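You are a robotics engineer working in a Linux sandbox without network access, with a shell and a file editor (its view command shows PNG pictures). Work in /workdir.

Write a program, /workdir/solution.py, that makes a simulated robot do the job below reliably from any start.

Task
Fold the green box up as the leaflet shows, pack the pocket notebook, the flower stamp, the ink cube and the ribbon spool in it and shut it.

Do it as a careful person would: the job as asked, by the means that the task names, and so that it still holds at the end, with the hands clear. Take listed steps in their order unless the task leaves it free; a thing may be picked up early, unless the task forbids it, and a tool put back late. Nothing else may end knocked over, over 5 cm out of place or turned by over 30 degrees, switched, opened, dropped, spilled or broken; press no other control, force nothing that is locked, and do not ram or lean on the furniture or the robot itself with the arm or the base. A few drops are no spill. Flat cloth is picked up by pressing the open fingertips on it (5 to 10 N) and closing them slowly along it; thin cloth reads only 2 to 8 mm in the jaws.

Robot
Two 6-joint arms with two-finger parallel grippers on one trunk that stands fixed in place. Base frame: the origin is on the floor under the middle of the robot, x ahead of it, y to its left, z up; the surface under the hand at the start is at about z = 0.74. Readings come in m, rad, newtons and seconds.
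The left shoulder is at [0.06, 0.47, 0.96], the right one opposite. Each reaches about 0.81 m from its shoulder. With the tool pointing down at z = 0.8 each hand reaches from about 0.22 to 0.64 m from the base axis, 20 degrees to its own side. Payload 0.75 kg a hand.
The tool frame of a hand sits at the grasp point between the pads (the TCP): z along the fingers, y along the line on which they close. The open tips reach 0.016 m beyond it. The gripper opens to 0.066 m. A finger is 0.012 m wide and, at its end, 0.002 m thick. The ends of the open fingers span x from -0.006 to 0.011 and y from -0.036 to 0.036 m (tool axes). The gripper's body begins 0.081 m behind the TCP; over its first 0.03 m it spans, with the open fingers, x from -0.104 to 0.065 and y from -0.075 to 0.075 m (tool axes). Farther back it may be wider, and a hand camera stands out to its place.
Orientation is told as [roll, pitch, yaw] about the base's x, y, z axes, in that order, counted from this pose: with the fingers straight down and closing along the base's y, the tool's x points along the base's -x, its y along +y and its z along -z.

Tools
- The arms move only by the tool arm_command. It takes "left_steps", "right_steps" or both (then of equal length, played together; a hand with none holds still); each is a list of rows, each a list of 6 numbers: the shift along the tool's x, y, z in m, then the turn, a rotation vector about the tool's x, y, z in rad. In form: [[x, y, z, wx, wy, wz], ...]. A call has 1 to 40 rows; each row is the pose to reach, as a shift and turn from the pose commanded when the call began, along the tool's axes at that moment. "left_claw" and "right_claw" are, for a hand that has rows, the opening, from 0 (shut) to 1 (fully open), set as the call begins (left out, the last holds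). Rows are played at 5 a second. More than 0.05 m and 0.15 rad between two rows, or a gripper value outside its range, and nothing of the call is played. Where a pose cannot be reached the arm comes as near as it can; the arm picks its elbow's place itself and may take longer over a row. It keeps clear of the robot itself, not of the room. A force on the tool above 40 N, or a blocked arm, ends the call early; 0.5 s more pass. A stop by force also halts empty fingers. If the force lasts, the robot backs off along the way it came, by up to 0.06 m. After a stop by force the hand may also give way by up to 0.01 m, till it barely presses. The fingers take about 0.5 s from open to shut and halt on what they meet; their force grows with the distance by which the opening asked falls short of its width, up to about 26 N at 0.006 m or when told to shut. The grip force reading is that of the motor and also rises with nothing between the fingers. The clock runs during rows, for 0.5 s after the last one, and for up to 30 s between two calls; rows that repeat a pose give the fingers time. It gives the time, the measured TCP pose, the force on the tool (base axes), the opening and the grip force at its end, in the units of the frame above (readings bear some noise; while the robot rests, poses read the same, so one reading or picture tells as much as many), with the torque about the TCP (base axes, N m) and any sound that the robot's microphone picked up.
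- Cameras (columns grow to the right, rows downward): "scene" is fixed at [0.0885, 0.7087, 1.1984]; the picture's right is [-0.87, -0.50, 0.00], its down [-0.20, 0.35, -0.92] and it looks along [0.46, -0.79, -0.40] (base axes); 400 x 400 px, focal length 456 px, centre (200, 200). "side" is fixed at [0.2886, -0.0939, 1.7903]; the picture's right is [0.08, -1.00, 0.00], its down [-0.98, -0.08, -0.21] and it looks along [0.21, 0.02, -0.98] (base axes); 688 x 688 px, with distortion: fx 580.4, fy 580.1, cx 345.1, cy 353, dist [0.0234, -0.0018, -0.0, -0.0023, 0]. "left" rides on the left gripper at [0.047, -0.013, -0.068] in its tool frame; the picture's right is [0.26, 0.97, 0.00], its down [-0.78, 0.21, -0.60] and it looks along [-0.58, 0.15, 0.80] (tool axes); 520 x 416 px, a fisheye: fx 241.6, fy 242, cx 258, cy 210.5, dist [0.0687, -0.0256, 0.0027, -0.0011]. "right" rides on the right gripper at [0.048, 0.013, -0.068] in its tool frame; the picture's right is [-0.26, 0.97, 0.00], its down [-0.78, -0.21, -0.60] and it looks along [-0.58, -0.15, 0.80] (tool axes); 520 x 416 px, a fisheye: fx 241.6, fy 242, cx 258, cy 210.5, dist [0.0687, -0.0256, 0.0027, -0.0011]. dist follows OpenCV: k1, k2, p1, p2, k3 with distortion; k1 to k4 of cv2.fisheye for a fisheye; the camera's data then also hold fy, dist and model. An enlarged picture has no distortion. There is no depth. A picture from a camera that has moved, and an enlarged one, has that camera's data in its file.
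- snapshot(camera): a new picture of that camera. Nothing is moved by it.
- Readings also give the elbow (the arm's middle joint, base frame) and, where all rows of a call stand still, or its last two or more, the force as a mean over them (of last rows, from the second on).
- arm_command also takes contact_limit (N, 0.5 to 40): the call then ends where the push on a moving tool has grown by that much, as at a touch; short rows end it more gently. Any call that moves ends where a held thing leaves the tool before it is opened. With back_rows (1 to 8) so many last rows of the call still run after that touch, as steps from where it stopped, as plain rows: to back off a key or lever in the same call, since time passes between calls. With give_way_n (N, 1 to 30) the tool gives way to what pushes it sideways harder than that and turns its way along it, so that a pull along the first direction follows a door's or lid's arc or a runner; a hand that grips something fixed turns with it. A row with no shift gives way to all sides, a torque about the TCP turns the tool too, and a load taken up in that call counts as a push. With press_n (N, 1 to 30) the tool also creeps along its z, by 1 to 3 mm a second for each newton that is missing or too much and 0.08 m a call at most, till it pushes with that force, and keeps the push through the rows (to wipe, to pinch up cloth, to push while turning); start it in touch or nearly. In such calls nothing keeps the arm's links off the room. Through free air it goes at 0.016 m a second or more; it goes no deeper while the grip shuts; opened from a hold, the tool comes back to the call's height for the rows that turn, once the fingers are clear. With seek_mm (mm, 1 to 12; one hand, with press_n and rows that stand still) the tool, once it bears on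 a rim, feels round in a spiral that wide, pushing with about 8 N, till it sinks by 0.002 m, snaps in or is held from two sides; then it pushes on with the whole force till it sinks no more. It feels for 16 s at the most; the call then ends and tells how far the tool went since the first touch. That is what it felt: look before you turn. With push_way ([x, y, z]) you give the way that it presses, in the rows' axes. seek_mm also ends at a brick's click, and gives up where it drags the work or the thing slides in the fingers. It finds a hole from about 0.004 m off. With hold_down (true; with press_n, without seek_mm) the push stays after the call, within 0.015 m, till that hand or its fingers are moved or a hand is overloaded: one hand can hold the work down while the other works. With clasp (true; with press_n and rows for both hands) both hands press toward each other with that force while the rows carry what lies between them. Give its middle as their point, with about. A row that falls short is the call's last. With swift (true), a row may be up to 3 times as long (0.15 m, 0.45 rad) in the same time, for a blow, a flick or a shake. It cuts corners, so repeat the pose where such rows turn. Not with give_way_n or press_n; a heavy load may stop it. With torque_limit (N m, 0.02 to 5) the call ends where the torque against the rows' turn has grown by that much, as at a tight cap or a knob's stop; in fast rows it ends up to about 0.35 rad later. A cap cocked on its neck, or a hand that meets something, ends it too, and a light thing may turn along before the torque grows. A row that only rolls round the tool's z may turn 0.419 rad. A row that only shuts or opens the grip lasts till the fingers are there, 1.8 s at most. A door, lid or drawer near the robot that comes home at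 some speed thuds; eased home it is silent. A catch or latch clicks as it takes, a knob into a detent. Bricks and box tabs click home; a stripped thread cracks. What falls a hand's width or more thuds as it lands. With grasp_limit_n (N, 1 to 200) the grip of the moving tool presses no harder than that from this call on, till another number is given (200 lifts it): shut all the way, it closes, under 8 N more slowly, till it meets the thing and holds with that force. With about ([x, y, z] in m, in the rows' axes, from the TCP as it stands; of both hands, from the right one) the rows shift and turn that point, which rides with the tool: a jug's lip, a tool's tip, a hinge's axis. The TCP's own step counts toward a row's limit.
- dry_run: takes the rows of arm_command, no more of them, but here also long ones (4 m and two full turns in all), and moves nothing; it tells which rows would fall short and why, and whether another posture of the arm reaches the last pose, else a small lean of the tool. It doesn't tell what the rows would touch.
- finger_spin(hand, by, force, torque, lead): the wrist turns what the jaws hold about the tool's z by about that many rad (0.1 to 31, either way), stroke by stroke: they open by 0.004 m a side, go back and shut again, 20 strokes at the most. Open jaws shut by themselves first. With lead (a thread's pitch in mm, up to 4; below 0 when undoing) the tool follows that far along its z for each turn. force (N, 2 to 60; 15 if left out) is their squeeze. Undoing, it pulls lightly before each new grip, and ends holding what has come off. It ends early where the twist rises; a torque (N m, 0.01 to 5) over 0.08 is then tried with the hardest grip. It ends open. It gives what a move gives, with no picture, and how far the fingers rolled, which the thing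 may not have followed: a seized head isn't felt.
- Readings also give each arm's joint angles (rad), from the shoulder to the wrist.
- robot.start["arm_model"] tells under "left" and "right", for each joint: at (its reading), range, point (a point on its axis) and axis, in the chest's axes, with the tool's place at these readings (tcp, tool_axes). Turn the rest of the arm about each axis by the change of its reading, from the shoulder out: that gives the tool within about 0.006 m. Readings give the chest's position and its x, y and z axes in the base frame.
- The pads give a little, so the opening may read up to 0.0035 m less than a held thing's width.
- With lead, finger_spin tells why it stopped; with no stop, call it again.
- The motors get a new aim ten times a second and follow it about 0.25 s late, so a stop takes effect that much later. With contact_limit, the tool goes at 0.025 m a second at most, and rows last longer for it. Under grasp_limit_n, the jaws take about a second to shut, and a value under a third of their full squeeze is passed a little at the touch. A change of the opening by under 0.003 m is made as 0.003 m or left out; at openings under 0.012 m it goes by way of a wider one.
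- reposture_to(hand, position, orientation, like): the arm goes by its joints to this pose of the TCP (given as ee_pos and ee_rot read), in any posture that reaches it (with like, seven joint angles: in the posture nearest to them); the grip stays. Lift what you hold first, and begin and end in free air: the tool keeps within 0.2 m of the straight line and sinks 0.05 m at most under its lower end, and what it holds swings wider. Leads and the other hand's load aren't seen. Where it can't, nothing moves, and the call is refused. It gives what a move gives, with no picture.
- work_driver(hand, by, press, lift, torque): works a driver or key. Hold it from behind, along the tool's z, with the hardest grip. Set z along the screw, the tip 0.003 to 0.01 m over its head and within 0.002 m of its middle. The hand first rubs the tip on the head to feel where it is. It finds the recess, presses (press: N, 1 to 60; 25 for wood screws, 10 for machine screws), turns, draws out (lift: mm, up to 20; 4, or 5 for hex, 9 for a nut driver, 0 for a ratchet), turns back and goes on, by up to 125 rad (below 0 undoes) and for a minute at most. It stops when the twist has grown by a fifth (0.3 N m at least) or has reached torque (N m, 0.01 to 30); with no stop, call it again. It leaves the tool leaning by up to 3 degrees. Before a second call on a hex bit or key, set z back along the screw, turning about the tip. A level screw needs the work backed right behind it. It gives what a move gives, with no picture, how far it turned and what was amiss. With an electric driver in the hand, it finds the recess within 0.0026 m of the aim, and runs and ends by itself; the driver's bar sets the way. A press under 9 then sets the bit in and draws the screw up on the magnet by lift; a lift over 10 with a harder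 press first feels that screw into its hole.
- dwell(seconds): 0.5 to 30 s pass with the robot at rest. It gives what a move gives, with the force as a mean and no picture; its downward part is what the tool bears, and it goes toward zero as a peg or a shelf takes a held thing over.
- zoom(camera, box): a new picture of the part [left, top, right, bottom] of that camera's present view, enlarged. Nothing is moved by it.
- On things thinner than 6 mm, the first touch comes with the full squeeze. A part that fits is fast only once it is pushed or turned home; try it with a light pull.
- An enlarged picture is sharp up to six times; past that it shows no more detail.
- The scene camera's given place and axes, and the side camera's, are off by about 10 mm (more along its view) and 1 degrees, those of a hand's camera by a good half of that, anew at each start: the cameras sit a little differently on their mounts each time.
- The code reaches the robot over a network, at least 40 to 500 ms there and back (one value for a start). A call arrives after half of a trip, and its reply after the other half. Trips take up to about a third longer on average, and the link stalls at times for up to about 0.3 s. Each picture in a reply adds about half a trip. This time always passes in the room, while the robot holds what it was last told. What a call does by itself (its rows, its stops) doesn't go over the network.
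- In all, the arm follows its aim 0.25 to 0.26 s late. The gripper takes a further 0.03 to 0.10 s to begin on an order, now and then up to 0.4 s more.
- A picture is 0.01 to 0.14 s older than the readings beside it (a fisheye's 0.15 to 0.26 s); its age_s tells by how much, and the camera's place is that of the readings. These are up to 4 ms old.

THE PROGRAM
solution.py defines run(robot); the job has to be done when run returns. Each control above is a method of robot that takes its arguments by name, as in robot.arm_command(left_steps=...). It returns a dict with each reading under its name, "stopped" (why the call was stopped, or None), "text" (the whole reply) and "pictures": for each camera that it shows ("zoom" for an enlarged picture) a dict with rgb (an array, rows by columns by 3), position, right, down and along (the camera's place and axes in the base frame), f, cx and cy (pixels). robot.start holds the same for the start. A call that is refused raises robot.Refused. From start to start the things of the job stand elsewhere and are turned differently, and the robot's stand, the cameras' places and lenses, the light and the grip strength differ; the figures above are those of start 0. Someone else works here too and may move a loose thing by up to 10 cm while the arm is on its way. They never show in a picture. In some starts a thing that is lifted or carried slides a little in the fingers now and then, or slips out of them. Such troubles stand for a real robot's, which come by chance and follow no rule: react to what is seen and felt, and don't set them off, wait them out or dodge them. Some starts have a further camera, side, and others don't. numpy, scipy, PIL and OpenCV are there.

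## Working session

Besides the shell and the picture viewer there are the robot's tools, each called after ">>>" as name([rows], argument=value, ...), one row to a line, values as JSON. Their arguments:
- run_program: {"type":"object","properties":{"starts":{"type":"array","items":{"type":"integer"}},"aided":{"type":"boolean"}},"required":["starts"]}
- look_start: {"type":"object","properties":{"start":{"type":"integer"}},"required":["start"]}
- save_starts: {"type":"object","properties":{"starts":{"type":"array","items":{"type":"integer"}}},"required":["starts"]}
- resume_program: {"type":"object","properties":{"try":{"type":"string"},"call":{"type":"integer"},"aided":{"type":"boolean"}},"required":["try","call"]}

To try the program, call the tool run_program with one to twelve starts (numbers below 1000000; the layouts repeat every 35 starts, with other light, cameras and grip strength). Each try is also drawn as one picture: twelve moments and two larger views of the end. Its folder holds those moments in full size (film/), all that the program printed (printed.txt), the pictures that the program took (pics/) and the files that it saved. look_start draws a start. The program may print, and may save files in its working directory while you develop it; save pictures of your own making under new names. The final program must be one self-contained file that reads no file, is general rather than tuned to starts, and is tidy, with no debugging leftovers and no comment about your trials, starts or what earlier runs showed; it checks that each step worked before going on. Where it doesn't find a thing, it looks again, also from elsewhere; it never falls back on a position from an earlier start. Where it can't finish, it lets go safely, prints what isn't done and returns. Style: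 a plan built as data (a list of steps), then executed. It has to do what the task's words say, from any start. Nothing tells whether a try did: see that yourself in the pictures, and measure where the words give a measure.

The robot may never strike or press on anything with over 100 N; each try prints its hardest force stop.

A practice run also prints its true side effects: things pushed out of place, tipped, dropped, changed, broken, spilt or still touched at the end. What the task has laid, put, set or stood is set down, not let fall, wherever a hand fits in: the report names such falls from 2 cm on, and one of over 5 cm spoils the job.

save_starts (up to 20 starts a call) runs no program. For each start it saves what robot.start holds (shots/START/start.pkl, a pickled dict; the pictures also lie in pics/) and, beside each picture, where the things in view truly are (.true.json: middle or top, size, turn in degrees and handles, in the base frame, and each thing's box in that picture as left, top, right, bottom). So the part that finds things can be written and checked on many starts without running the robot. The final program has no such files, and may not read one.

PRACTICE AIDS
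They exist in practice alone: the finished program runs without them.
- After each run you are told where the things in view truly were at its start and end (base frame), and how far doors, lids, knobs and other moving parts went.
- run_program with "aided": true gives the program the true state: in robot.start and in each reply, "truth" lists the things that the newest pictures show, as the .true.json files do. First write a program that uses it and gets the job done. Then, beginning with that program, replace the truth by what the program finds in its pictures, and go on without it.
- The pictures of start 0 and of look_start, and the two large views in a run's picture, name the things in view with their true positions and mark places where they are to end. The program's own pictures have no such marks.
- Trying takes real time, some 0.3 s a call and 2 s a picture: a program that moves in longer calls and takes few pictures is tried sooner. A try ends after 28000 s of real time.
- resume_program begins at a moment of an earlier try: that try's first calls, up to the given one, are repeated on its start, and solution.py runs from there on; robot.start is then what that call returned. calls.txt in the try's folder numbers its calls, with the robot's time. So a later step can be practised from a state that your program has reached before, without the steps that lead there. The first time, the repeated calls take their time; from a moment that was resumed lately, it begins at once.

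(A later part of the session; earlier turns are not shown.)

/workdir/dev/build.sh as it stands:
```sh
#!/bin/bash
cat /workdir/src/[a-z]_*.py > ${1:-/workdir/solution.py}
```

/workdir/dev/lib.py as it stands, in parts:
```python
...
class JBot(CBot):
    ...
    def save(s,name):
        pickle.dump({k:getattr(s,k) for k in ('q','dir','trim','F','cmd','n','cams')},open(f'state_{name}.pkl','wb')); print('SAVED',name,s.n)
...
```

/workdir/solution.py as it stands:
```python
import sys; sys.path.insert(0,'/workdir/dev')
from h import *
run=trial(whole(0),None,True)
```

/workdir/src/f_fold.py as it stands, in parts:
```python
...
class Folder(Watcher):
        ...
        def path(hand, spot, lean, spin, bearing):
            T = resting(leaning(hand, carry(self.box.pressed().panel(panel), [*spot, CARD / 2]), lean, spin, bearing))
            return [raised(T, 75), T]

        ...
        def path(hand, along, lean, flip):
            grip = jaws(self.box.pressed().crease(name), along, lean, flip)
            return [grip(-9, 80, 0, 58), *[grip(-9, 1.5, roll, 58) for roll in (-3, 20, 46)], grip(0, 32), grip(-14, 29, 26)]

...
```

```bash
cd /workdir && sleep 200; tail -n 5 /tmp/sim_0_13_15.txt /tmp/sim_16_17_18.txt /tmp/sim_20_21_23.txt /tmp/sim_25_26_27.txt; ps aux | grep simall | head
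```

```text
==> /tmp/sim_0_13_15.txt <==
0 247s L(716,-156,-3.0) 4 #1 >(410,-80,0.0) | #4 >(460,-80,0.0) | #9 >(410,-80,0.0) | #17 >(460,-80,0.0) | #22 >(460,40,12.0) | #23 >(410,-80,0.0) | #24 >(410,-20,0.0)
13 168s L(626,54,-12.0) 4 #1 a:fs a:ic >(410,-80,0.0) | #22 >(410,-50,0.0) | #24 >(410,-20,0.0)

==> /tmp/sim_16_17_18.txt <==
16 130s L(668,-72,0.0) 4 #1 a:pn >(410,-80,0.0) | #22 >(410,-50,0.0) | #24 >(410,-20,0.0)
17 140s L(674,54,9.0) 4 #1 a:pn >(410,80,180.0) | #23 >(410,20,180.0) | #25 >(410,-40,180.0)

==> /tmp/sim_20_21_23.txt <==
20 126s L(638,-150,0.0) 4 #1 a:pn >(410,-80,0.0) | #22 >(410,-50,0.0) | #24 >(410,-20,0.0)
21 111s L(668,-96,12.0) 4 #1 >(410,-80,0.0) | #11 a:ic | #22 >(410,-50,0.0) | #24 >(410,-20,0.0)
23 190s L(620,-6,0.0) 4 #1 a:rs >(410,80,180.0) | #23 >(410,20,180.0) | #25 >(410,-40,180.0)

==> /tmp/sim_25_26_27.txt <==
25 123s L(728,126,-9.0) 4 #1 >(410,-80,0.0) | #22 >(410,-50,0.0) | #24 >(410,-20,0.0)
26 112s L(662,72,-3.0) 4 #1 a:ic a:rs >(410,-80,0.0) | #22 >(410,-50,0.0) | #24 >(410,-20,0.0)
27 165s L(644,-36,-3.0) 4 #1 a:pn >(410,-80,0.0) | #22 >(410,-50,0.0) | #24 >(410,-20,0.0)
agent    17149  0.0  0.0   7696  3268 ?        S    06:42   0:00 timeout 560 python dev/simall.py 0 13 15
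agent    17151  0.0  0.0   7696  3264 ?        S    06:42   0:00 timeout 560 python dev/simall.py 16 17 18
agent    17190  0.0  0.0   4320  2672 ?        S    06:49   0:00 grep simall
```

```bash
cd /workdir && pkill -f simall; cp -r src old/src11 && dev/build.sh && python -c "import solution; print('ok')" && cp solution.py old/built11.py && wc solution.py
```

```text
ok
  2427  14845 123699 solution.py
```

>>> run_program(starts=[83,85,86,87,88,90,91,93,95,96,97,99])

```text
start 83: the program ran to its end; ended at 2608 s after 1302 calls; force stops 0; side effects: none; picture: runs/121_start83/film.png
truly, at the start (base frame, m): green box middle [0.363, 0.111, 0.741], turned 22.0 degrees; pocket notebook middle [0.607, 0.393, 0.748], turned -58.0 degrees; green box inside top [0.362, 0.113, 0.743], turned 22.0 degrees; flower stamp middle [0.456, 0.327, 0.75], turned -171.0 degrees; ink cube middle [0.473, -0.201, 0.75], turned -179.0 degrees; ribbon spool middle [0.458, -0.364, 0.749], turned -149.0 degrees; green box left front ear middle [0.301, -0.029, 0.741], turned to -0.0 degrees (shut 90.0, open 0.0); green box left side middle [0.261, 0.07, 0.741], turned to 0.0 degrees (shut 90.0, open 0.0); green box back wall middle [0.324, 0.209, 0.741], turned to -0.0 degrees (shut 90.0, open 0.0); green box front wall middle [0.402, 0.013, 0.741], turned to -0.0 degrees (shut 90.0, open 0.0); green box wall top middle [0.412, -0.012, 0.741], turned to -0.0 degrees (shut 90.0, open 0.0); green box inner wall middle [0.422, -0.036, 0.741], turned to 0.0 degrees (shut 90.0, open 0.0); green box left back ear middle [0.222, 0.168, 0.741], turned to 0.0 degrees (shut 90.0, open 0.0); green box lid middle [0.287, 0.302, 0.741], turned to -0.0 degrees (shut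 90.0, open 0.0); green box right back ear middle [0.427, 0.249, 0.741], turned to 0.0 degrees (shut 90.0, open 0.0); green box left lid wing middle [0.193, 0.268, 0.741], turned to 0.0 degrees (shut 90.0, open 0.0)
truly, at the end (base frame, m): green box middle [0.402, -0.02, 0.741], turned -2.0 degrees; pocket notebook middle [0.405, 0.02, 0.751], turned -91.0 degrees; green box inside top [0.402, -0.018, 0.743], turned -2.0 degrees; flower stamp middle [0.351, -0.043, 0.753], turned 88.0 degrees; ink cube middle [0.453, -0.049, 0.753], turned -92.0 degrees; ribbon spool middle [0.401, -0.053, 0.752], turned -114.0 degrees
truly, parts that move: green box left front ear turns from 90 (shut) to 0 (open) degrees: -0 at the start, -73.3 to 143.8 on the way, 89.6 at the end; green box left side turns from 90 (shut) to 0 (open) degrees: 0 at the start, 0 to 159.1 on the way, 89.7 at the end; green box back wall turns from 90 (shut) to 0 (open) degrees: -0 at the start, -2.4 to 90.5 on the way, 87.4 at the end; green box front wall turns from 90 (shut) to 0 (open) degrees: -0 at the start, -0.2 to 90.6 on the way, 89.5 at the end; green box wall top turns from 90 (shut) to 0 (open) degrees: -0 at the start, -0.1 to 85.8 on the way, 78.4 at the end; green box inner wall turns from 90 (shut) to 0 (open) degrees: 0 at the start, 0 to 133.3 on the way, 100.6 at the end; green box left back ear turns from 90 (shut) to 0 (open) degrees: 0 at the start, -73.2 to 154.2 on the way, 89.5 at the end; green box lid turns from 90 (shut) to 0 (open) degrees: -0 at the start, -0.9 to 94.7 on the way, 94.1 at the end
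While trying to lift the right side: the card clung to a fingertip.
While trying to pack the pocket notebook: the jaws missed the pocket notebook.
The box is folded, packed and shut.

start 85: the program ran to its end; ended at 2885 s after 1334 calls; force stops 0; side effects: none; picture: runs/121_start85/film.png
truly, at the start (base frame, m): green box middle [0.481, 0.023, 0.741], turned -15.0 degrees; pocket notebook middle [0.452, 0.424, 0.748], turned -33.0 degrees; green box inside top [0.482, 0.025, 0.743], turned -15.0 degrees; flower stamp middle [0.37, 0.271, 0.75], turned 34.0 degrees; ink cube middle [0.451, -0.376, 0.75], turned 180.0 degrees; ribbon spool middle [0.606, -0.302, 0.749], turned 69.0 degrees; green box left back ear middle [0.401, 0.152, 0.741], turned to 0.0 degrees (shut 90.0, open 0.0); green box left lid wing middle [0.437, 0.25, 0.741], turned to 0.0 degrees (shut 90.0, open 0.0); green box left side middle [0.375, 0.051, 0.741], turned to 0.0 degrees (shut 90.0, open 0.0); green box back wall middle [0.508, 0.125, 0.741], turned to -0.0 degrees (shut 90.0, open 0.0); green box lid middle [0.533, 0.222, 0.741], turned to 0.0 degrees (shut 90.0, open 0.0); green box left front ear middle [0.348, -0.053, 0.741], turned to -0.0 degrees (shut 90.0, open 0.0); green box lid flap middle [0.557, 0.314, 0.741], turned to 0.0 degrees (shut 90.0, open 0.0); green box right back ear middle [0.614, 0.097, 0.741], turned to 0.0 degrees (shut 90.0, open 0.0); green box right lid wing middle [0.631, 0.2, 0.741], turned to 0.0 degrees (shut 90.0, open 0.0); green box inner wall middle [0.441, -0.13, 0.741], turned to 0.0 degrees (shut 90.0, open 0.0)
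truly, at the end (base frame, m): green box middle [0.404, -0.011, 0.741], turned 0.0 degrees; pocket notebook middle [0.403, 0.028, 0.751], turned -90.0 degrees; green box inside top [0.404, -0.01, 0.743], turned 0.0 degrees; flower stamp middle [0.353, -0.034, 0.753], turned 1.0 degrees; ink cube middle [0.453, -0.037, 0.753], turned 180.0 degrees; ribbon spool middle [0.402, -0.041, 0.752], turned 113.0 degrees
truly, parts that move: green box left back ear turns from 90 (shut) to 0 (open) degrees: 0 at the start, -57.4 to 153.7 on the way, 89.5 at the end; green box left lid wing turns from 90 (shut) to 0 (open) degrees: 0 at the start, 0 to 157.8 on the way, 93.6 at the end; green box left side turns from 90 (shut) to 0 (open) degrees: 0 at the start, -0.4 to 154.2 on the way, 89.7 at the end; green box back wall turns from 90 (shut) to 0 (open) degrees: -0 at the start, -2.4 to 90.5 on the way, 87.5 at the end; green box lid turns from 90 (shut) to 0 (open) degrees: 0 at the start, -1.7 to 95 on the way, 94.5 at the end; green box left front ear turns from 90 (shut) to 0 (open) degrees: -0 at the start, -57.4 to 142.7 on the way, 89.6 at the end; green box lid flap turns from 90 (shut) to 0 (open) degrees: 0 at the start, -0.1 to 141.7 on the way, 85.2 at the end; green box right back ear turns from 90 (shut) to 0 (open) degrees: 0 at the start, -75.2 to 149.3 on the way, 89.4 at the end
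While trying to lift the right side: the card clung to a fingertip.
While trying to lock the inner wall: the inner wall does not come down.
The box is folded, packed and shut.

start 86: the program ran to its end; ended at 2698 s after 1290 calls; force stops 0; side effects: none; picture: runs/121_start86/film.png
truly, at the start (base frame, m): green box middle [0.422, -0.018, 0.741], turned -30.0 degrees; pocket notebook middle [0.362, 0.28, 0.748], turned 135.0 degrees; green box inside top [0.423, -0.017, 0.743], turned -30.0 degrees; flower stamp middle [0.524, 0.361, 0.75], turned -163.0 degrees; ink cube middle [0.466, -0.474, 0.75], turned 38.0 degrees; ribbon spool middle [0.373, -0.315, 0.749], turned 37.0 degrees; green box inner wall middle [0.342, -0.156, 0.741], turned to 0.0 degrees (shut 90.0, open 0.0); green box wall top middle [0.356, -0.133, 0.741], turned to -0.0 degrees (shut 90.0, open 0.0); green box front wall middle [0.369, -0.109, 0.741], turned to -0.0 degrees (shut 90.0, open 0.0); green box right front ear middle [0.463, -0.166, 0.741], turned to -0.0 degrees (shut 90.0, open 0.0); green box left front ear middle [0.273, -0.056, 0.741], turned to -0.0 degrees (shut 90.0, open 0.0); green box left back ear middle [0.379, 0.127, 0.741], turned to 0.0 degrees (shut 90.0, open 0.0); green box left side middle [0.326, 0.037, 0.741], turned to 0.0 degrees (shut 90.0, open 0.0); green box right side middle [0.517, -0.074, 0.741], turned to 0.0 degrees (shut 90.0, open 0.0); green box back wall middle [0.474, 0.073, 0.741], turned to -0.0 degrees (shut 90.0, open 0.0); green box left lid wing middle [0.439, 0.212, 0.741], turned to 0.0 degrees (shut 90.0, open 0.0)
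truly, at the end (base frame, m): green box middle [0.407, -0.022, 0.741], turned -1.0 degrees; pocket notebook middle [0.408, 0.015, 0.751], turned 89.0 degrees; green box inside top [0.407, -0.02, 0.743], turned -1.0 degrees; flower stamp middle [0.354, -0.047, 0.753], turned 179.0 degrees; ink cube middle [0.461, -0.047, 0.753], turned 89.0 degrees; ribbon spool middle [0.404, -0.049, 0.752], turned 22.0 degrees
truly, parts that move: green box inner wall turns from 90 (shut) to 0 (open) degrees: 0 at the start, -0.1 to 109.3 on the way, 92.2 at the end; green box wall top turns from 90 (shut) to 0 (open) degrees: -0 at the start, -0.1 to 97.9 on the way, 86.9 at the end; green box front wall turns from 90 (shut) to 0 (open) degrees: -0 at the start, -0.2 to 90.6 on the way, 89.4 at the end; green box right front ear turns from 90 (shut) to 0 (open) degrees: -0 at the start, -77.4 to 146.7 on the way, 89.6 at the end; green box left front ear turns from 90 (shut) to 0 (open) degrees: -0 at the start, -70.7 to 145.5 on the way, 89.6 at the end; green box left back ear turns from 90 (shut) to 0 (open) degrees: 0 at the start, -70.7 to 156.3 on the way, 89.4 at the end; green box left side turns from 90 (shut) to 0 (open) degrees: 0 at the start, 0 to 158.3 on the way, 89.7 at the end; green box right side turns from 90 (shut) to 0 (open) degrees: 0 at the start, 0 to 160.4 on the way, 91.2 at the end
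While trying to lock the inner wall: the inner wall does not come down.
While trying to lock the inner wall: the inner wall does not come down.
While trying to lock the inner wall: the inner wall does not come down.
The box is folded, packed and shut.

start 87: the program ran to its end; ended at 2595 s after 1207 calls; force stops 0; side effects: none; picture: runs/121_start87/film.png
truly, at the start (base frame, m): green box middle [0.366, 0.009, 0.741], turned -156.0 degrees; pocket notebook middle [0.381, 0.294, 0.748], turned 117.0 degrees; green box inside top [0.367, 0.007, 0.743], turned -156.0 degrees; flower stamp middle [0.279, 0.305, 0.75], turned 172.0 degrees; ink cube middle [0.563, -0.361, 0.75], turned -69.0 degrees; ribbon spool middle [0.325, -0.445, 0.749], turned 32.0 degrees; green box wall top middle [0.313, 0.13, 0.741], turned to -0.0 degrees (shut 90.0, open 0.0); green box inner wall middle [0.302, 0.154, 0.741], turned to 0.0 degrees (shut 90.0, open 0.0); green box front wall middle [0.324, 0.105, 0.741], turned to -0.0 degrees (shut 90.0, open 0.0); green box left front ear middle [0.423, 0.152, 0.741], turned to -0.0 degrees (shut 90.0, open 0.0); green box right front ear middle [0.222, 0.062, 0.741], turned to -0.0 degrees (shut 90.0, open 0.0); green box right back ear middle [0.308, -0.131, 0.741], turned to 0.0 degrees (shut 90.0, open 0.0); green box right lid wing middle [0.359, -0.222, 0.741], turned to 0.0 degrees (shut 90.0, open 0.0); green box left side middle [0.467, 0.054, 0.741], turned to 0.0 degrees (shut 90.0, open 0.0); green box right side middle [0.266, -0.036, 0.741], turned to 0.0 degrees (shut 90.0, open 0.0); green box back wall middle [0.409, -0.087, 0.741], turned to -0.0 degrees (shut 90.0, open 0.0)
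truly, at the end (base frame, m): green box middle [0.411, -0.045, 0.741], turned -179.0 degrees; pocket notebook middle [0.411, -0.084, 0.751], turned 92.0 degrees; green box inside top [0.411, -0.047, 0.743], turned -179.0 degrees; flower stamp middle [0.361, -0.019, 0.753], turned -180.0 degrees; ink cube middle [0.462, -0.02, 0.753], turned -1.0 degrees; ribbon spool middle [0.409, -0.018, 0.752], turned 54.0 degrees
truly, parts that move: green box wall top turns from 90 (shut) to 0 (open) degrees: -0 at the start, -0.1 to 82.9 on the way, 74.4 at the end; green box inner wall turns from 90 (shut) to 0 (open) degrees: 0 at the start, 0 to 138.3 on the way, 104.4 at the end; green box front wall turns from 90 (shut) to 0 (open) degrees: -0 at the start, -0.2 to 90.7 on the way, 89.6 at the end; green box left front ear turns from 90 (shut) to 0 (open) degrees: -0 at the start, -76.7 to 145.8 on the way, 89.6 at the end; green box right front ear turns from 90 (shut) to 0 (open) degrees: -0 at the start, -72.2 to 144.9 on the way, 89.6 at the end; green box right back ear turns from 90 (shut) to 0 (open) degrees: 0 at the start, -72.2 to 154.5 on the way, 89.4 at the end; green box right lid wing turns from 90 (shut) to 0 (open) degrees: 0 at the start, 0 to 159.7 on the way, 94.7 at the end; green box left side turns from 90 (shut) to 0 (open) degrees: 0 at the start, 0 to 160.2 on the way, 90.8 at the end
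While trying to slide the blank to the middle: the jaws missed the pocket notebook.
The box is folded, packed and shut.

start 88: the program ran to its end; ended at 2972 s after 1201 calls; force stops 0; side effects: none; picture: runs/121_start88/film.png
truly, at the start (base frame, m): green box middle [0.416, -0.033, 0.741], turned -162.0 degrees; pocket notebook middle [0.667, 0.279, 0.748], turned -53.0 degrees; green box inside top [0.417, -0.035, 0.743], turned -162.0 degrees; flower stamp middle [0.356, 0.264, 0.75], turned 179.0 degrees; ink cube middle [0.282, -0.275, 0.75], turned -150.0 degrees; ribbon spool middle [0.656, -0.444, 0.749], turned -92.0 degrees; green box inner wall middle [0.367, 0.118, 0.741], turned to 0.0 degrees (shut 90.0, open 0.0); green box wall top middle [0.376, 0.093, 0.741], turned to -0.0 degrees (shut 90.0, open 0.0); green box front wall middle [0.384, 0.067, 0.741], turned to -0.0 degrees (shut 90.0, open 0.0); green box right front ear middle [0.278, 0.035, 0.741], turned to -0.0 degrees (shut 90.0, open 0.0); green box right back ear middle [0.344, -0.166, 0.741], turned to 0.0 degrees (shut 90.0, open 0.0); green box right lid wing middle [0.385, -0.262, 0.741], turned to 0.0 degrees (shut 90.0, open 0.0); green box back wall middle [0.449, -0.133, 0.741], turned to -0.0 degrees (shut 90.0, open 0.0); green box lid middle [0.479, -0.228, 0.741], turned to 0.0 degrees (shut 90.0, open 0.0); green box left front ear middle [0.488, 0.103, 0.741], turned to -0.0 degrees (shut 90.0, open 0.0); green box right side middle [0.311, -0.067, 0.741], turned to 0.0 degrees (shut 90.0, open 0.0)
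truly, at the end (base frame, m): green box middle [0.41, -0.043, 0.741], turned -167.0 degrees; pocket notebook middle [0.417, -0.08, 0.751], turned -77.0 degrees; green box inside top [0.41, -0.045, 0.743], turned -167.0 degrees; flower stamp middle [0.358, -0.028, 0.753], turned -168.0 degrees; ink cube middle [0.456, -0.006, 0.753], turned 102.0 degrees; ribbon spool middle [0.407, -0.019, 0.752], turned 7.0 degrees
truly, parts that move: green box inner wall turns from 90 (shut) to 0 (open) degrees: 0 at the start, 0 to 139.9 on the way, 99.6 at the end; green box wall top turns from 90 (shut) to 0 (open) degrees: -0 at the start, -0.4 to 87.9 on the way, 79.3 at the end; green box front wall turns from 90 (shut) to 0 (open) degrees: -0 at the start, -0.2 to 90.7 on the way, 89.5 at the end; green box right front ear turns from 90 (shut) to 0 (open) degrees: -0 at the start, -72.3 to 147.4 on the way, 89.6 at the end; green box right back ear turns from 90 (shut) to 0 (open) degrees: 0 at the start, -72.3 to 154.2 on the way, 89.8 at the end; green box right lid wing turns from 90 (shut) to 0 (open) degrees: 0 at the start, 0 to 159.3 on the way, 94.7 at the end; green box back wall turns from 90 (shut) to 0 (open) degrees: -0 at the start, -1.3 to 90.5 on the way, 87.2 at the end; green box lid turns from 90 (shut) to 0 (open) degrees: 0 at the start, -2.7 to 94.2 on the way, 91.3 at the end
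While trying to lift the left lid wing: the card clung to a fingertip.
The box is folded, packed and shut.

start 90: the program ran to its end; ended at 2360 s after 1146 calls; force stops 0; side effects: none; picture: runs/121_start90/film.png
truly, at the start (base frame, m): green box middle [0.462, -0.135, 0.741], turned 9.0 degrees; pocket notebook middle [0.451, 0.277, 0.748], turned 62.0 degrees; green box inside top [0.462, -0.133, 0.743], turned 9.0 degrees; flower stamp middle [0.534, 0.379, 0.75], turned 16.0 degrees; ink cube middle [0.514, -0.417, 0.75], turned -77.0 degrees; ribbon spool middle [0.686, -0.487, 0.749], turned 166.0 degrees; green box left lid wing middle [0.332, 0.056, 0.741], turned to 0.0 degrees (shut 90.0, open 0.0); green box inner wall middle [0.486, -0.292, 0.741], turned to 0.0 degrees (shut 90.0, open 0.0); green box left front ear middle [0.37, -0.258, 0.741], turned to -0.0 degrees (shut 90.0, open 0.0); green box wall top middle [0.482, -0.266, 0.741], turned to -0.0 degrees (shut 90.0, open 0.0); green box left back ear middle [0.338, -0.048, 0.741], turned to 0.0 degrees (shut 90.0, open 0.0); green box front wall middle [0.478, -0.239, 0.741], turned to -0.0 degrees (shut 90.0, open 0.0); green box lid middle [0.432, 0.068, 0.741], turned to 0.0 degrees (shut 90.0, open 0.0); green box lid flap middle [0.417, 0.162, 0.741], turned to 0.0 degrees (shut 90.0, open 0.0); green box back wall middle [0.447, -0.031, 0.741], turned to -0.0 degrees (shut 90.0, open 0.0); green box left side middle [0.353, -0.152, 0.741], turned to 0.0 degrees (shut 90.0, open 0.0)
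truly, at the end (base frame, m): green box middle [0.407, -0.015, 0.741], turned 0.0 degrees; pocket notebook middle [0.405, 0.023, 0.751], turned -91.0 degrees; green box inside top [0.407, -0.013, 0.743], turned 0.0 degrees; flower stamp middle [0.354, -0.04, 0.753], turned 0.0 degrees; ink cube middle [0.455, -0.043, 0.753], turned -2.0 degrees; ribbon spool middle [0.406, -0.043, 0.752], turned -132.0 degrees
truly, parts that move: green box left lid wing turns from 90 (shut) to 0 (open) degrees: 0 at the start, 0 to 158.1 on the way, 93.8 at the end; green box inner wall turns from 90 (shut) to 0 (open) degrees: 0 at the start, 0 to 136.6 on the way, 97.6 at the end; green box left front ear turns from 90 (shut) to 0 (open) degrees: -0 at the start, -71.3 to 142.5 on the way, 89.6 at the end; green box wall top turns from 90 (shut) to 0 (open) degrees: -0 at the start, -0.2 to 89.7 on the way, 81.4 at the end; green box left back ear turns from 90 (shut) to 0 (open) degrees: 0 at the start, -71.2 to 154 on the way, 89.5 at the end; green box front wall turns from 90 (shut) to 0 (open) degrees: -0 at the start, -0.2 to 90.7 on the way, 89.5 at the end; green box lid turns from 90 (shut) to 0 (open) degrees: 0 at the start, -0.4 to 95 on the way, 94 at the end; green box lid flap turns from 90 (shut) to 0 (open) degrees: 0 at the start, 0 to 140.9 on the way, 85.7 at the end
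The box is folded, packed and shut.

start 91: the program ran to its end; ended at 2925 s after 1190 calls; force stops 0; side effects: none; picture: runs/121_start91/film.png
truly, at the start (base frame, m): green box middle [0.364, -0.06, 0.741], turned -17.0 degrees; pocket notebook middle [0.431, 0.341, 0.748], turned -105.0 degrees; green box inside top [0.364, -0.058, 0.743], turned -17.0 degrees; flower stamp middle [0.432, 0.459, 0.75], turned -43.0 degrees; ink cube middle [0.416, -0.31, 0.75], turned 71.0 degrees; ribbon spool middle [0.584, -0.393, 0.749], turned 60.0 degrees; green box left lid wing middle [0.328, 0.168, 0.741], turned to 0.0 degrees (shut 90.0, open 0.0); green box left back ear middle [0.289, 0.072, 0.741], turned to 0.0 degrees (shut 90.0, open 0.0); green box lid middle [0.423, 0.136, 0.741], turned to 0.0 degrees (shut 90.0, open 0.0); green box back wall middle [0.394, 0.041, 0.741], turned to -0.0 degrees (shut 90.0, open 0.0); green box front wall middle [0.333, -0.161, 0.741], turned to -0.0 degrees (shut 90.0, open 0.0); green box wall top middle [0.325, -0.187, 0.741], turned to -0.0 degrees (shut 90.0, open 0.0); green box inner wall middle [0.318, -0.212, 0.741], turned to 0.0 degrees (shut 90.0, open 0.0); green box left front ear middle [0.227, -0.131, 0.741], turned to -0.0 degrees (shut 90.0, open 0.0); green box lid flap middle [0.451, 0.228, 0.741], turned to 0.0 degrees (shut 90.0, open 0.0); green box left side middle [0.258, -0.028, 0.741], turned to 0.0 degrees (shut 90.0, open 0.0)
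truly, at the end (base frame, m): green box middle [0.403, -0.014, 0.741], turned -1.0 degrees; pocket notebook middle [0.403, 0.024, 0.751], turned 90.0 degrees; green box inside top [0.403, -0.012, 0.743], turned -1.0 degrees; flower stamp middle [0.352, -0.038, 0.753], turned -90.0 degrees; ink cube middle [0.453, -0.041, 0.753], turned 89.0 degrees; ribbon spool middle [0.401, -0.045, 0.752], turned 120.0 degrees
truly, parts that move: green box left lid wing turns from 90 (shut) to 0 (open) degrees: 0 at the start, 0 to 157.8 on the way, 93.6 at the end; green box left back ear turns from 90 (shut) to 0 (open) degrees: 0 at the start, -68.8 to 156 on the way, 89.4 at the end; green box lid turns from 90 (shut) to 0 (open) degrees: 0 at the start, -0.7 to 94.5 on the way, 94 at the end; green box back wall turns from 90 (shut) to 0 (open) degrees: -0 at the start, -1.4 to 90.5 on the way, 87.4 at the end; green box front wall turns from 90 (shut) to 0 (open) degrees: -0 at the start, -0.2 to 90.7 on the way, 89.6 at the end; green box wall top turns from 90 (shut) to 0 (open) degrees: -0 at the start, -0.1 to 86.4 on the way, 77.1 at the end; green box inner wall turns from 90 (shut) to 0 (open) degrees: 0 at the start, 0 to 135 on the way, 101.9 at the end; green box left front ear turns from 90 (shut) to 0 (open) degrees: -0 at the start, -68.8 to 144.3 on the way, 89.6 at the end
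The box is folded, packed and shut.

start 93: the program ran to its end; ended at 2847 s after 1244 calls; force stops 0; side effects: none; picture: runs/121_start93/film.png
truly, at the start (base frame, m): green box middle [0.46, 0.202, 0.741], turned 166.0 degrees; pocket notebook middle [0.336, 0.552, 0.748], turned -100.0 degrees; green box inside top [0.46, 0.201, 0.743], turned 166.0 degrees; flower stamp middle [0.264, 0.331, 0.75], turned 171.0 degrees; ink cube middle [0.341, -0.353, 0.75], turned 53.0 degrees; ribbon spool middle [0.343, -0.23, 0.749], turned 56.0 degrees; green box lid flap middle [0.388, -0.09, 0.741], turned to 0.0 degrees (shut 90.0, open 0.0); green box right lid wing middle [0.313, 0.024, 0.741], turned to 0.0 degrees (shut 90.0, open 0.0); green box lid middle [0.411, 0.003, 0.741], turned to 0.0 degrees (shut 90.0, open 0.0); green box inner wall middle [0.498, 0.356, 0.741], turned to 0.0 degrees (shut 90.0, open 0.0); green box right front ear middle [0.379, 0.333, 0.741], turned to -0.0 degrees (shut 90.0, open 0.0); green box wall top middle [0.492, 0.331, 0.741], turned to -0.0 degrees (shut 90.0, open 0.0); green box front wall middle [0.485, 0.305, 0.741], turned to -0.0 degrees (shut 90.0, open 0.0); green box left lid wing middle [0.508, -0.024, 0.741], turned to 0.0 degrees (shut 90.0, open 0.0); green box back wall middle [0.435, 0.1, 0.741], turned to -0.0 degrees (shut 90.0, open 0.0); green box right back ear middle [0.328, 0.127, 0.741], turned to 0.0 degrees (shut 90.0, open 0.0)
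truly, at the end (base frame, m): green box middle [0.411, -0.041, 0.741], turned -179.0 degrees; pocket notebook middle [0.413, -0.08, 0.751], turned -89.0 degrees; green box inside top [0.411, -0.043, 0.743], turned -179.0 degrees; flower stamp middle [0.363, -0.016, 0.753], turned 180.0 degrees; ribbon spool middle [0.411, -0.014, 0.752], turned 72.0 degrees
truly, parts that move: green box lid flap turns from 90 (shut) to 0 (open) degrees: 0 at the start, 0 to 139.6 on the way, 84.9 at the end; green box right lid wing turns from 90 (shut) to 0 (open) degrees: 0 at the start, 0 to 158.3 on the way, 94 at the end; green box lid turns from 90 (shut) to 0 (open) degrees: 0 at the start, -0.6 to 95 on the way, 94.8 at the end; green box inner wall turns from 90 (shut) to 0 (open) degrees: 0 at the start, 0 to 137.9 on the way, 98.5 at the end; green box right front ear turns from 90 (shut) to 0 (open) degrees: -0 at the start, -71.5 to 143.8 on the way, 89.6 at the end; green box wall top turns from 90 (shut) to 0 (open) degrees: -0 at the start, -0.1 to 88.9 on the way, 80.5 at the end; green box front wall turns from 90 (shut) to 0 (open) degrees: -0 at the start, -0.2 to 90.6 on the way, 89.5 at the end; green box left lid wing turns from 90 (shut) to 0 (open) degrees: 0 at the start, 0 to 160 on the way, 95.1 at the end
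While trying to pack the pocket notebook: the arm stopped in row 13 (left hand): the held thing left the tool.
While trying to pack the pocket notebook: the arm stopped in row 6 (left hand): the held thing left the tool.
While trying to pack the ribbon spool: the jaws missed the ribbon spool.
The box is folded, packed and shut.

start 95: the program ran to its end; ended at 2729 s after 1120 calls; force stops 0; side effects: none; picture: runs/121_start95/film.png
truly, at the start (base frame, m): green box middle [0.421, 0.032, 0.741], turned 17.0 degrees; pocket notebook middle [0.582, 0.4, 0.748], turned -66.0 degrees; green box inside top [0.42, 0.033, 0.743], turned 17.0 degrees; flower stamp middle [0.573, 0.228, 0.75], turned 178.0 degrees; ink cube middle [0.604, -0.466, 0.75], turned 146.0 degrees; ribbon spool middle [0.439, -0.338, 0.749], turned 6.0 degrees; green box left front ear middle [0.348, -0.104, 0.741], turned to -0.0 degrees (shut 90.0, open 0.0); green box inner wall middle [0.468, -0.119, 0.741], turned to 0.0 degrees (shut 90.0, open 0.0); green box wall top middle [0.46, -0.094, 0.741], turned to -0.0 degrees (shut 90.0, open 0.0); green box left side middle [0.316, -0.001, 0.741], turned to 0.0 degrees (shut 90.0, open 0.0); green box front wall middle [0.452, -0.069, 0.741], turned to -0.0 degrees (shut 90.0, open 0.0); green box back wall middle [0.389, 0.132, 0.741], turned to -0.0 degrees (shut 90.0, open 0.0); green box left back ear middle [0.284, 0.099, 0.741], turned to 0.0 degrees (shut 90.0, open 0.0); green box left lid wing middle [0.263, 0.201, 0.741], turned to 0.0 degrees (shut 90.0, open 0.0); green box lid middle [0.359, 0.228, 0.741], turned to 0.0 degrees (shut 90.0, open 0.0); green box right back ear middle [0.494,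 0.165, 0.741], turned to 0.0 degrees (shut 90.0, open 0.0)
truly, at the end (base frame, m): green box middle [0.414, -0.019, 0.741], turned -2.0 degrees; pocket notebook middle [0.415, 0.019, 0.751], turned -92.0 degrees; green box inside top [0.415, -0.017, 0.743], turned -2.0 degrees; flower stamp middle [0.362, -0.046, 0.753], turned -92.0 degrees; ink cube middle [0.463, -0.048, 0.753], turned 178.0 degrees; ribbon spool middle [0.413, -0.047, 0.752], turned 2.0 degrees
truly, parts that move: green box left front ear turns from 90 (shut) to 0 (open) degrees: -0 at the start, -70.7 to 144.8 on the way, 89.6 at the end; green box inner wall turns from 90 (shut) to 0 (open) degrees: 0 at the start, 0 to 120.7 on the way, 98.8 at the end; green box wall top turns from 90 (shut) to 0 (open) degrees: -0 at the start, -0.4 to 88 on the way, 80.2 at the end; green box left side turns from 90 (shut) to 0 (open) degrees: 0 at the start, 0 to 158.3 on the way, 89.6 at the end; green box front wall turns from 90 (shut) to 0 (open) degrees: -0 at the start, -0.2 to 90.6 on the way, 89.5 at the end; green box back wall turns from 90 (shut) to 0 (open) degrees: -0 at the start, -1.3 to 90.5 on the way, 87.4 at the end; green box left back ear turns from 90 (shut) to 0 (open) degrees: 0 at the start, -70.6 to 153.4 on the way, 89.4 at the end; green box left lid wing turns from 90 (shut) to 0 (open) degrees: 0 at the start, 0 to 156.4 on the way, 93 at the end
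The box is folded, packed and shut.

start 96: the program ran to its end; ended at 2413 s after 1140 calls; force stops 0; side effects: none; picture: runs/121_start96/film.png
truly, at the start (base frame, m): green box middle [0.435, 0.084, 0.741], turned -25.0 degrees; pocket notebook middle [0.297, 0.479, 0.748], turned 120.0 degrees; green box inside top [0.436, 0.085, 0.743], turned -25.0 degrees; flower stamp middle [0.438, 0.458, 0.75], turned 112.0 degrees; ink cube middle [0.431, -0.285, 0.75], turned 144.0 degrees; ribbon spool middle [0.356, -0.242, 0.749], turned 104.0 degrees; green box left lid wing middle [0.432, 0.315, 0.741], turned to 0.0 degrees (shut 90.0, open 0.0); green box lid flap middle [0.562, 0.356, 0.741], turned to 0.0 degrees (shut 90.0, open 0.0); green box lid middle [0.522, 0.27, 0.741], turned to 0.0 degrees (shut 90.0, open 0.0); green box inner wall middle [0.368, -0.06, 0.741], turned to 0.0 degrees (shut 90.0, open 0.0); green box wall top middle [0.379, -0.036, 0.741], turned to -0.0 degrees (shut 90.0, open 0.0); green box front wall middle [0.39, -0.012, 0.741], turned to -0.0 degrees (shut 90.0, open 0.0); green box left back ear middle [0.379, 0.225, 0.741], turned to 0.0 degrees (shut 90.0, open 0.0); green box back wall middle [0.479, 0.179, 0.741], turned to -0.0 degrees (shut 90.0, open 0.0); green box left front ear middle [0.29, 0.033, 0.741], turned to -0.0 degrees (shut 90.0, open 0.0); green box right lid wing middle [0.614, 0.23, 0.741], turned to 0.0 degrees (shut 90.0, open 0.0)
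truly, at the end (base frame, m): green box middle [0.419, -0.02, 0.741], turned -1.0 degrees; pocket notebook middle [0.418, 0.015, 0.751], turned -91.0 degrees; green box inside top [0.419, -0.019, 0.743], turned -1.0 degrees; flower stamp middle [0.369, -0.042, 0.753], turned -1.0 degrees; ink cube middle [0.467, -0.048, 0.753], turned 180.0 degrees; ribbon spool middle [0.419, -0.05, 0.752], turned 82.0 degrees
truly, parts that move: green box left lid wing turns from 90 (shut) to 0 (open) degrees: 0 at the start, 0 to 159.7 on the way, 94.8 at the end; green box lid flap turns from 90 (shut) to 0 (open) degrees: 0 at the start, -0.1 to 143.2 on the way, 86.8 at the end; green box lid turns from 90 (shut) to 0 (open) degrees: 0 at the start, -0.5 to 94.5 on the way, 92.9 at the end; green box inner wall turns from 90 (shut) to 0 (open) degrees: 0 at the start, 0 to 109 on the way, 91.5 at the end; green box wall top turns from 90 (shut) to 0 (open) degrees: -0 at the start, -0.5 to 98.1 on the way, 87.6 at the end; green box front wall turns from 90 (shut) to 0 (open) degrees: -0 at the start, -0.2 to 90.6 on the way, 89.4 at the end; green box left back ear turns from 90 (shut) to 0 (open) degrees: 0 at the start, -72.6 to 155.6 on the way, 89.4 at the end; green box back wall turns from 90 (shut) to 0 (open) degrees: -0 at the start, -1.4 to 90.6 on the way, 87.3 at the end
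The box is folded, packed and shut.

start 97: the program ran to its end; ended at 2910 s after 1177 calls; force stops 0; side effects: none; picture: runs/121_start97/film.png
truly, at the start (base frame, m): green box middle [0.402, -0.125, 0.741], turned -19.0 degrees; pocket notebook middle [0.302, 0.14, 0.748], turned -23.0 degrees; green box inside top [0.403, -0.124, 0.743], turned -19.0 degrees; flower stamp middle [0.36, 0.322, 0.75], turned -30.0 degrees; ink cube middle [0.399, -0.39, 0.75], turned 145.0 degrees; ribbon spool middle [0.478, -0.398, 0.749], turned -11.0 degrees; green box left back ear middle [0.332, 0.009, 0.741], turned to 0.0 degrees (shut 90.0, open 0.0); green box left lid wing middle [0.375, 0.104, 0.741], turned to 0.0 degrees (shut 90.0, open 0.0); green box back wall middle [0.436, -0.026, 0.741], turned to -0.0 degrees (shut 90.0, open 0.0); green box lid middle [0.468, 0.069, 0.741], turned to 0.0 degrees (shut 90.0, open 0.0); green box left side middle [0.298, -0.09, 0.741], turned to 0.0 degrees (shut 90.0, open 0.0); green box right front ear middle [0.471, -0.262, 0.741], turned to -0.0 degrees (shut 90.0, open 0.0); green box lid flap middle [0.499, 0.159, 0.741], turned to 0.0 degrees (shut 90.0, open 0.0); green box inner wall middle [0.351, -0.275, 0.741], turned to 0.0 degrees (shut 90.0, open 0.0); green box wall top middle [0.359, -0.25, 0.741], turned to -0.0 degrees (shut 90.0, open 0.0); green box right lid wing middle [0.564, 0.04, 0.741], turned to 0.0 degrees (shut 90.0, open 0.0)
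truly, at the end (base frame, m): green box middle [0.407, -0.013, 0.741], turned -2.0 degrees; pocket notebook middle [0.408, 0.024, 0.751], turned -90.0 degrees; green box inside top [0.407, -0.012, 0.743], turned -2.0 degrees; flower stamp middle [0.354, -0.037, 0.753], turned 177.0 degrees; ink cube middle [0.459, -0.037, 0.753], turned 179.0 degrees; ribbon spool middle [0.406, -0.044, 0.752], turned 8.0 degrees
truly, parts that move: green box left back ear turns from 90 (shut) to 0 (open) degrees: 0 at the start, -70.1 to 154.6 on the way, 89.5 at the end; green box left lid wing turns from 90 (shut) to 0 (open) degrees: 0 at the start, 0 to 158.3 on the way, 94.2 at the end; green box back wall turns from 90 (shut) to 0 (open) degrees: -0 at the start, -1.4 to 90.5 on the way, 87.5 at the end; green box lid turns from 90 (shut) to 0 (open) degrees: 0 at the start, -0.5 to 95 on the way, 94.2 at the end; green box left side turns from 90 (shut) to 0 (open) degrees: 0 at the start, 0 to 158.1 on the way, 89.7 at the end; green box right front ear turns from 90 (shut) to 0 (open) degrees: -0 at the start, -76.8 to 144.3 on the way, 89.6 at the end; green box lid flap turns from 90 (shut) to 0 (open) degrees: 0 at the start, -0.1 to 142.1 on the way, 85.5 at the end; green box inner wall turns from 90 (shut) to 0 (open) degrees: 0 at the start, 0 to 109.3 on the way, 92.5 at the end
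While trying to pack the flower stamp: the jaws missed the flower stamp.
The box is folded, packed and shut.

start 99: the program ran to its end; ended at 2528 s after 1138 calls; force stops 0; side effects: none; picture: runs/121_start99/film.png
truly, at the start (base frame, m): green box middle [0.406, -0.152, 0.741], turned 39.0 degrees; pocket notebook middle [0.473, 0.162, 0.748], turned -116.0 degrees; green box inside top [0.404, -0.151, 0.743], turned 39.0 degrees; flower stamp middle [0.396, 0.365, 0.75], turned -117.0 degrees; ink cube middle [0.323, -0.348, 0.75], turned -117.0 degrees; ribbon spool middle [0.398, -0.407, 0.749], turned -37.0 degrees; green box left front ear middle [0.388, -0.305, 0.741], turned to -0.0 degrees (shut 90.0, open 0.0); green box inner wall middle [0.506, -0.275, 0.741], turned to 0.0 degrees (shut 90.0, open 0.0); green box wall top middle [0.489, -0.255, 0.741], turned to -0.0 degrees (shut 90.0, open 0.0); green box front wall middle [0.472, -0.234, 0.741], turned to -0.0 degrees (shut 90.0, open 0.0); green box left side middle [0.32, -0.222, 0.741], turned to 0.0 degrees (shut 90.0, open 0.0); green box right front ear middle [0.559, -0.166, 0.741], turned to -0.0 degrees (shut 90.0, open 0.0); green box lid middle [0.276, 0.007, 0.741], turned to 0.0 degrees (shut 90.0, open 0.0); green box right side middle [0.491, -0.083, 0.741], turned to 0.0 degrees (shut 90.0, open 0.0); green box right lid wing middle [0.352, 0.073, 0.741], turned to 0.0 degrees (shut 90.0, open 0.0); leaflet middle [0.705, -0.157, 0.873], turned -99.0 degrees
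truly, at the end (base frame, m): green box middle [0.41, -0.018, 0.741], turned -2.0 degrees; pocket notebook middle [0.408, 0.019, 0.751], turned 89.0 degrees; green box inside top [0.41, -0.016, 0.743], turned -2.0 degrees; flower stamp middle [0.358, -0.044, 0.753], turned 88.0 degrees; ribbon spool middle [0.408, -0.048, 0.752], turned -48.0 degrees
truly, parts that move: green box left front ear turns from 90 (shut) to 0 (open) degrees: -0 at the start, -72.2 to 146.8 on the way, 89.6 at the end; green box inner wall turns from 90 (shut) to 0 (open) degrees: 0 at the start, 0 to 109.5 on the way, 92.1 at the end; green box wall top turns from 90 (shut) to 0 (open) degrees: -0 at the start, -0.2 to 96.9 on the way, 87 at the end; green box front wall turns from 90 (shut) to 0 (open) degrees: -0 at the start, -0.2 to 90.5 on the way, 89.4 at the end; green box left side turns from 90 (shut) to 0 (open) degrees: 0 at the start, 0 to 158.8 on the way, 89.7 at the end; green box right front ear turns from 90 (shut) to 0 (open) degrees: -0 at the start, -76.7 to 143 on the way, 89.6 at the end; green box lid turns from 90 (shut) to 0 (open) degrees: 0 at the start, -1.1 to 94.7 on the way, 94.7 at the end; green box right side turns from 90 (shut) to 0 (open) degrees: 0 at the start, 0 to 160.2 on the way, 89.9 at the end
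The box is folded, packed and shut.
```

```bash
cd /workdir && ls runs/121_start93 runs/121_start93/film; ls runs/121_start93/pics | tail -12; cat runs/121_start93/printed.txt; cat runs/121_start99/printed.txt
```

```text
runs/121_start93:
calls.txt
film
film.png
pics
printed.txt
solution.py

runs/121_start93/film:
00_0s.png
01_57s.png
02_144s.png
03_232s.png
04_482s.png
05_754s.png
06_1038s.png
07_1285s.png
08_1768s.png
09_2136s.png
10_2684s.png
11_2847s.png
988_zoom.json
988_zoom.png
989_zoom.json
989_zoom.png
990_scene.json
990_scene.png
991_side.json
991_side.png
996_left.json
996_left.png
999_left.json
999_left.png
While trying to pack the pocket notebook: the arm stopped in row 13 (left hand): the held thing left the tool.
While trying to pack the pocket notebook: the arm stopped in row 6 (left hand): the held thing left the tool.
While trying to pack the ribbon spool: the jaws missed the ribbon spool.
The box is folded, packed and shut.
The box is folded, packed and shut.
```

View /workdir/runs/121_start93/film.png

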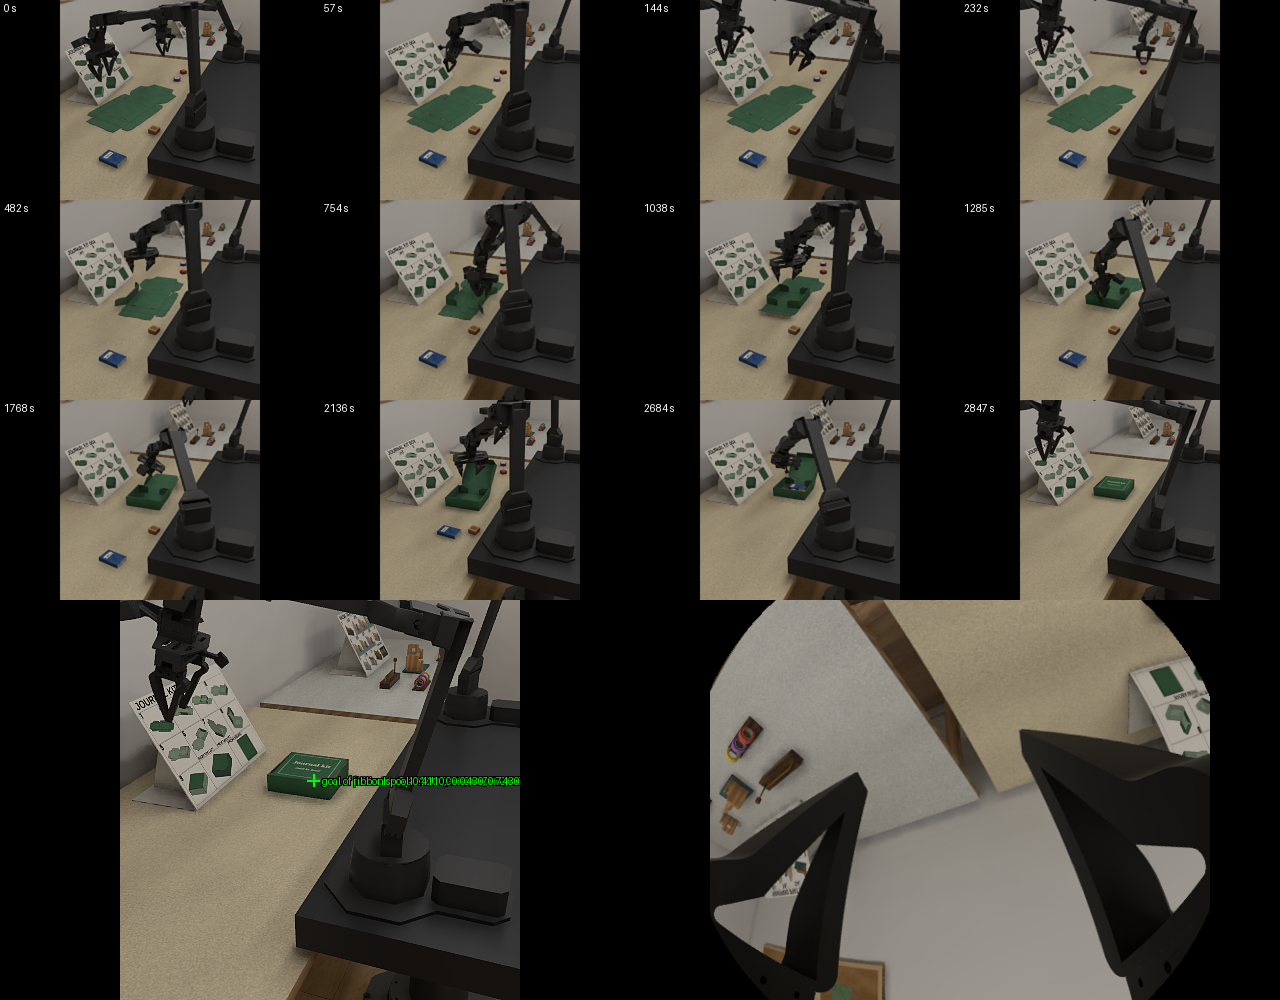

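View /workdir/runs/121_start99/film.png

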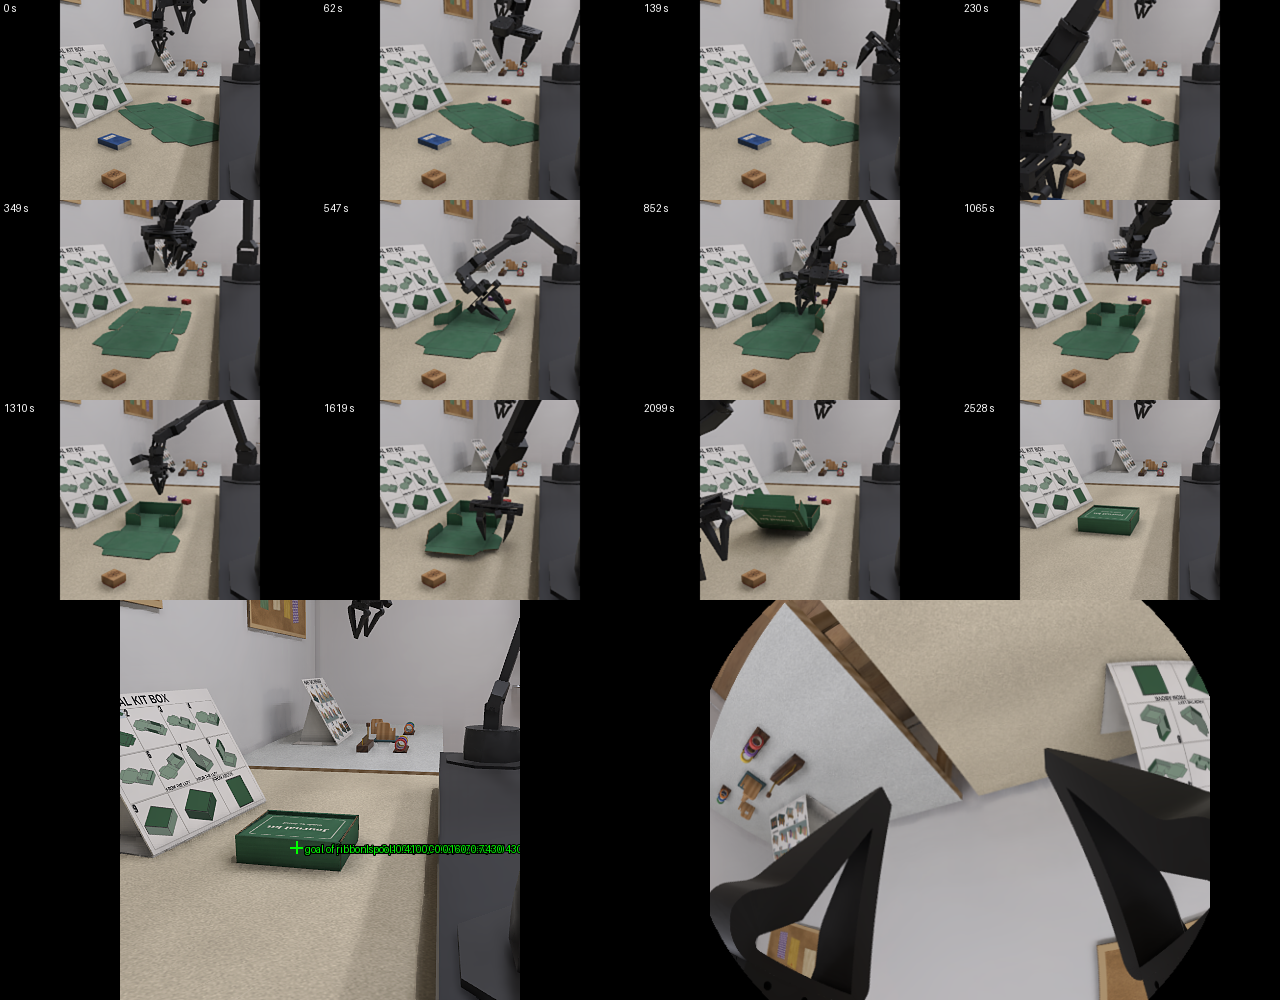

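```bash
cd /workdir && for s in 93 99; do ls runs/121_start$s/pics/*.png | sed 's/.*\///' | sort -n | tail -26 | tr '\n' ' '; echo; tail -3 runs/121_start$s/calls.txt | cut -c1-150; done
```

```text
1203_right.png 1204_zoom.png 1205_zoom.png 1210_right.png 1222_right.png 1223_zoom.png 1224_zoom.png 1229_right.png 1234_left.png 1235_right.png 1236_zoom.png 1237_zoom.png 1242_left.png 1243_right.png 1244_zoom.png 1245_zoom.png 1251_left.png 1252_zoom.png 1253_zoom.png 1272_left.png 1273_zoom.png 1274_zoom.png 1302_left.png 1303_right.png 1304_zoom.png 1305_zoom.png 
1242 2841.7 s reposture_to
1243 2845.4 s arm_command
1244 2846.4 s reposture_to
1099_right.png 1100_zoom.png 1101_zoom.png 1106_right.png 1115_right.png 1116_zoom.png 1117_zoom.png 1122_right.png 1127_left.png 1128_right.png 1129_zoom.png 1130_zoom.png 1135_left.png 1136_right.png 1137_zoom.png 1138_zoom.png 1143_right.png 1144_zoom.png 1145_zoom.png 1165_right.png 1166_zoom.png 1167_zoom.png 1195_left.png 1196_right.png 1197_zoom.png 1198_zoom.png 
1136 2522.2 s reposture_to
1137 2526.8 s arm_command
1138 2527.7 s reposture_to
```

```bash
cd /workdir && cat > dev/last.py <<'E'
"""contact sheet: the last look into the open box and the last look at the shut one, per start of a run"""
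import sys,glob,os
from PIL import Image, ImageDraw
run=sys.argv[1]; dirs=sorted(glob.glob(f'/workdir/runs/{run}_start*'),key=lambda d:int(d.split('start')[-1]))
if len(sys.argv)>2: dirs=[d for d in dirs if d.split('start')[-1] in sys.argv[2:]]
W=420
sheet=Image.new('RGB',(W*3,340*len(dirs)))
for r,d in enumerate(dirs):
    P=sorted(glob.glob(d+'/pics/*.png'),key=lambda p:int(os.path.basename(p).split('_')[0]))
    hands=[p for p in P if p.endswith(('left.png','right.png'))]
    pick=[hands[-9],hands[-6],P[-1]]
    for c,p in enumerate(pick):
        im=Image.open(p).convert('RGB'); im.thumbnail((W,340)); ImageDraw.Draw(im).text((4,4),d.split('_')[-1]+' '+os.path.basename(p),fill=(255,255,0)); sheet.paste(im,(c*W,r*340))
sheet.save('/tmp/last.png')
E
python dev/last.py 121 93 99
```

```text
(no output)
```

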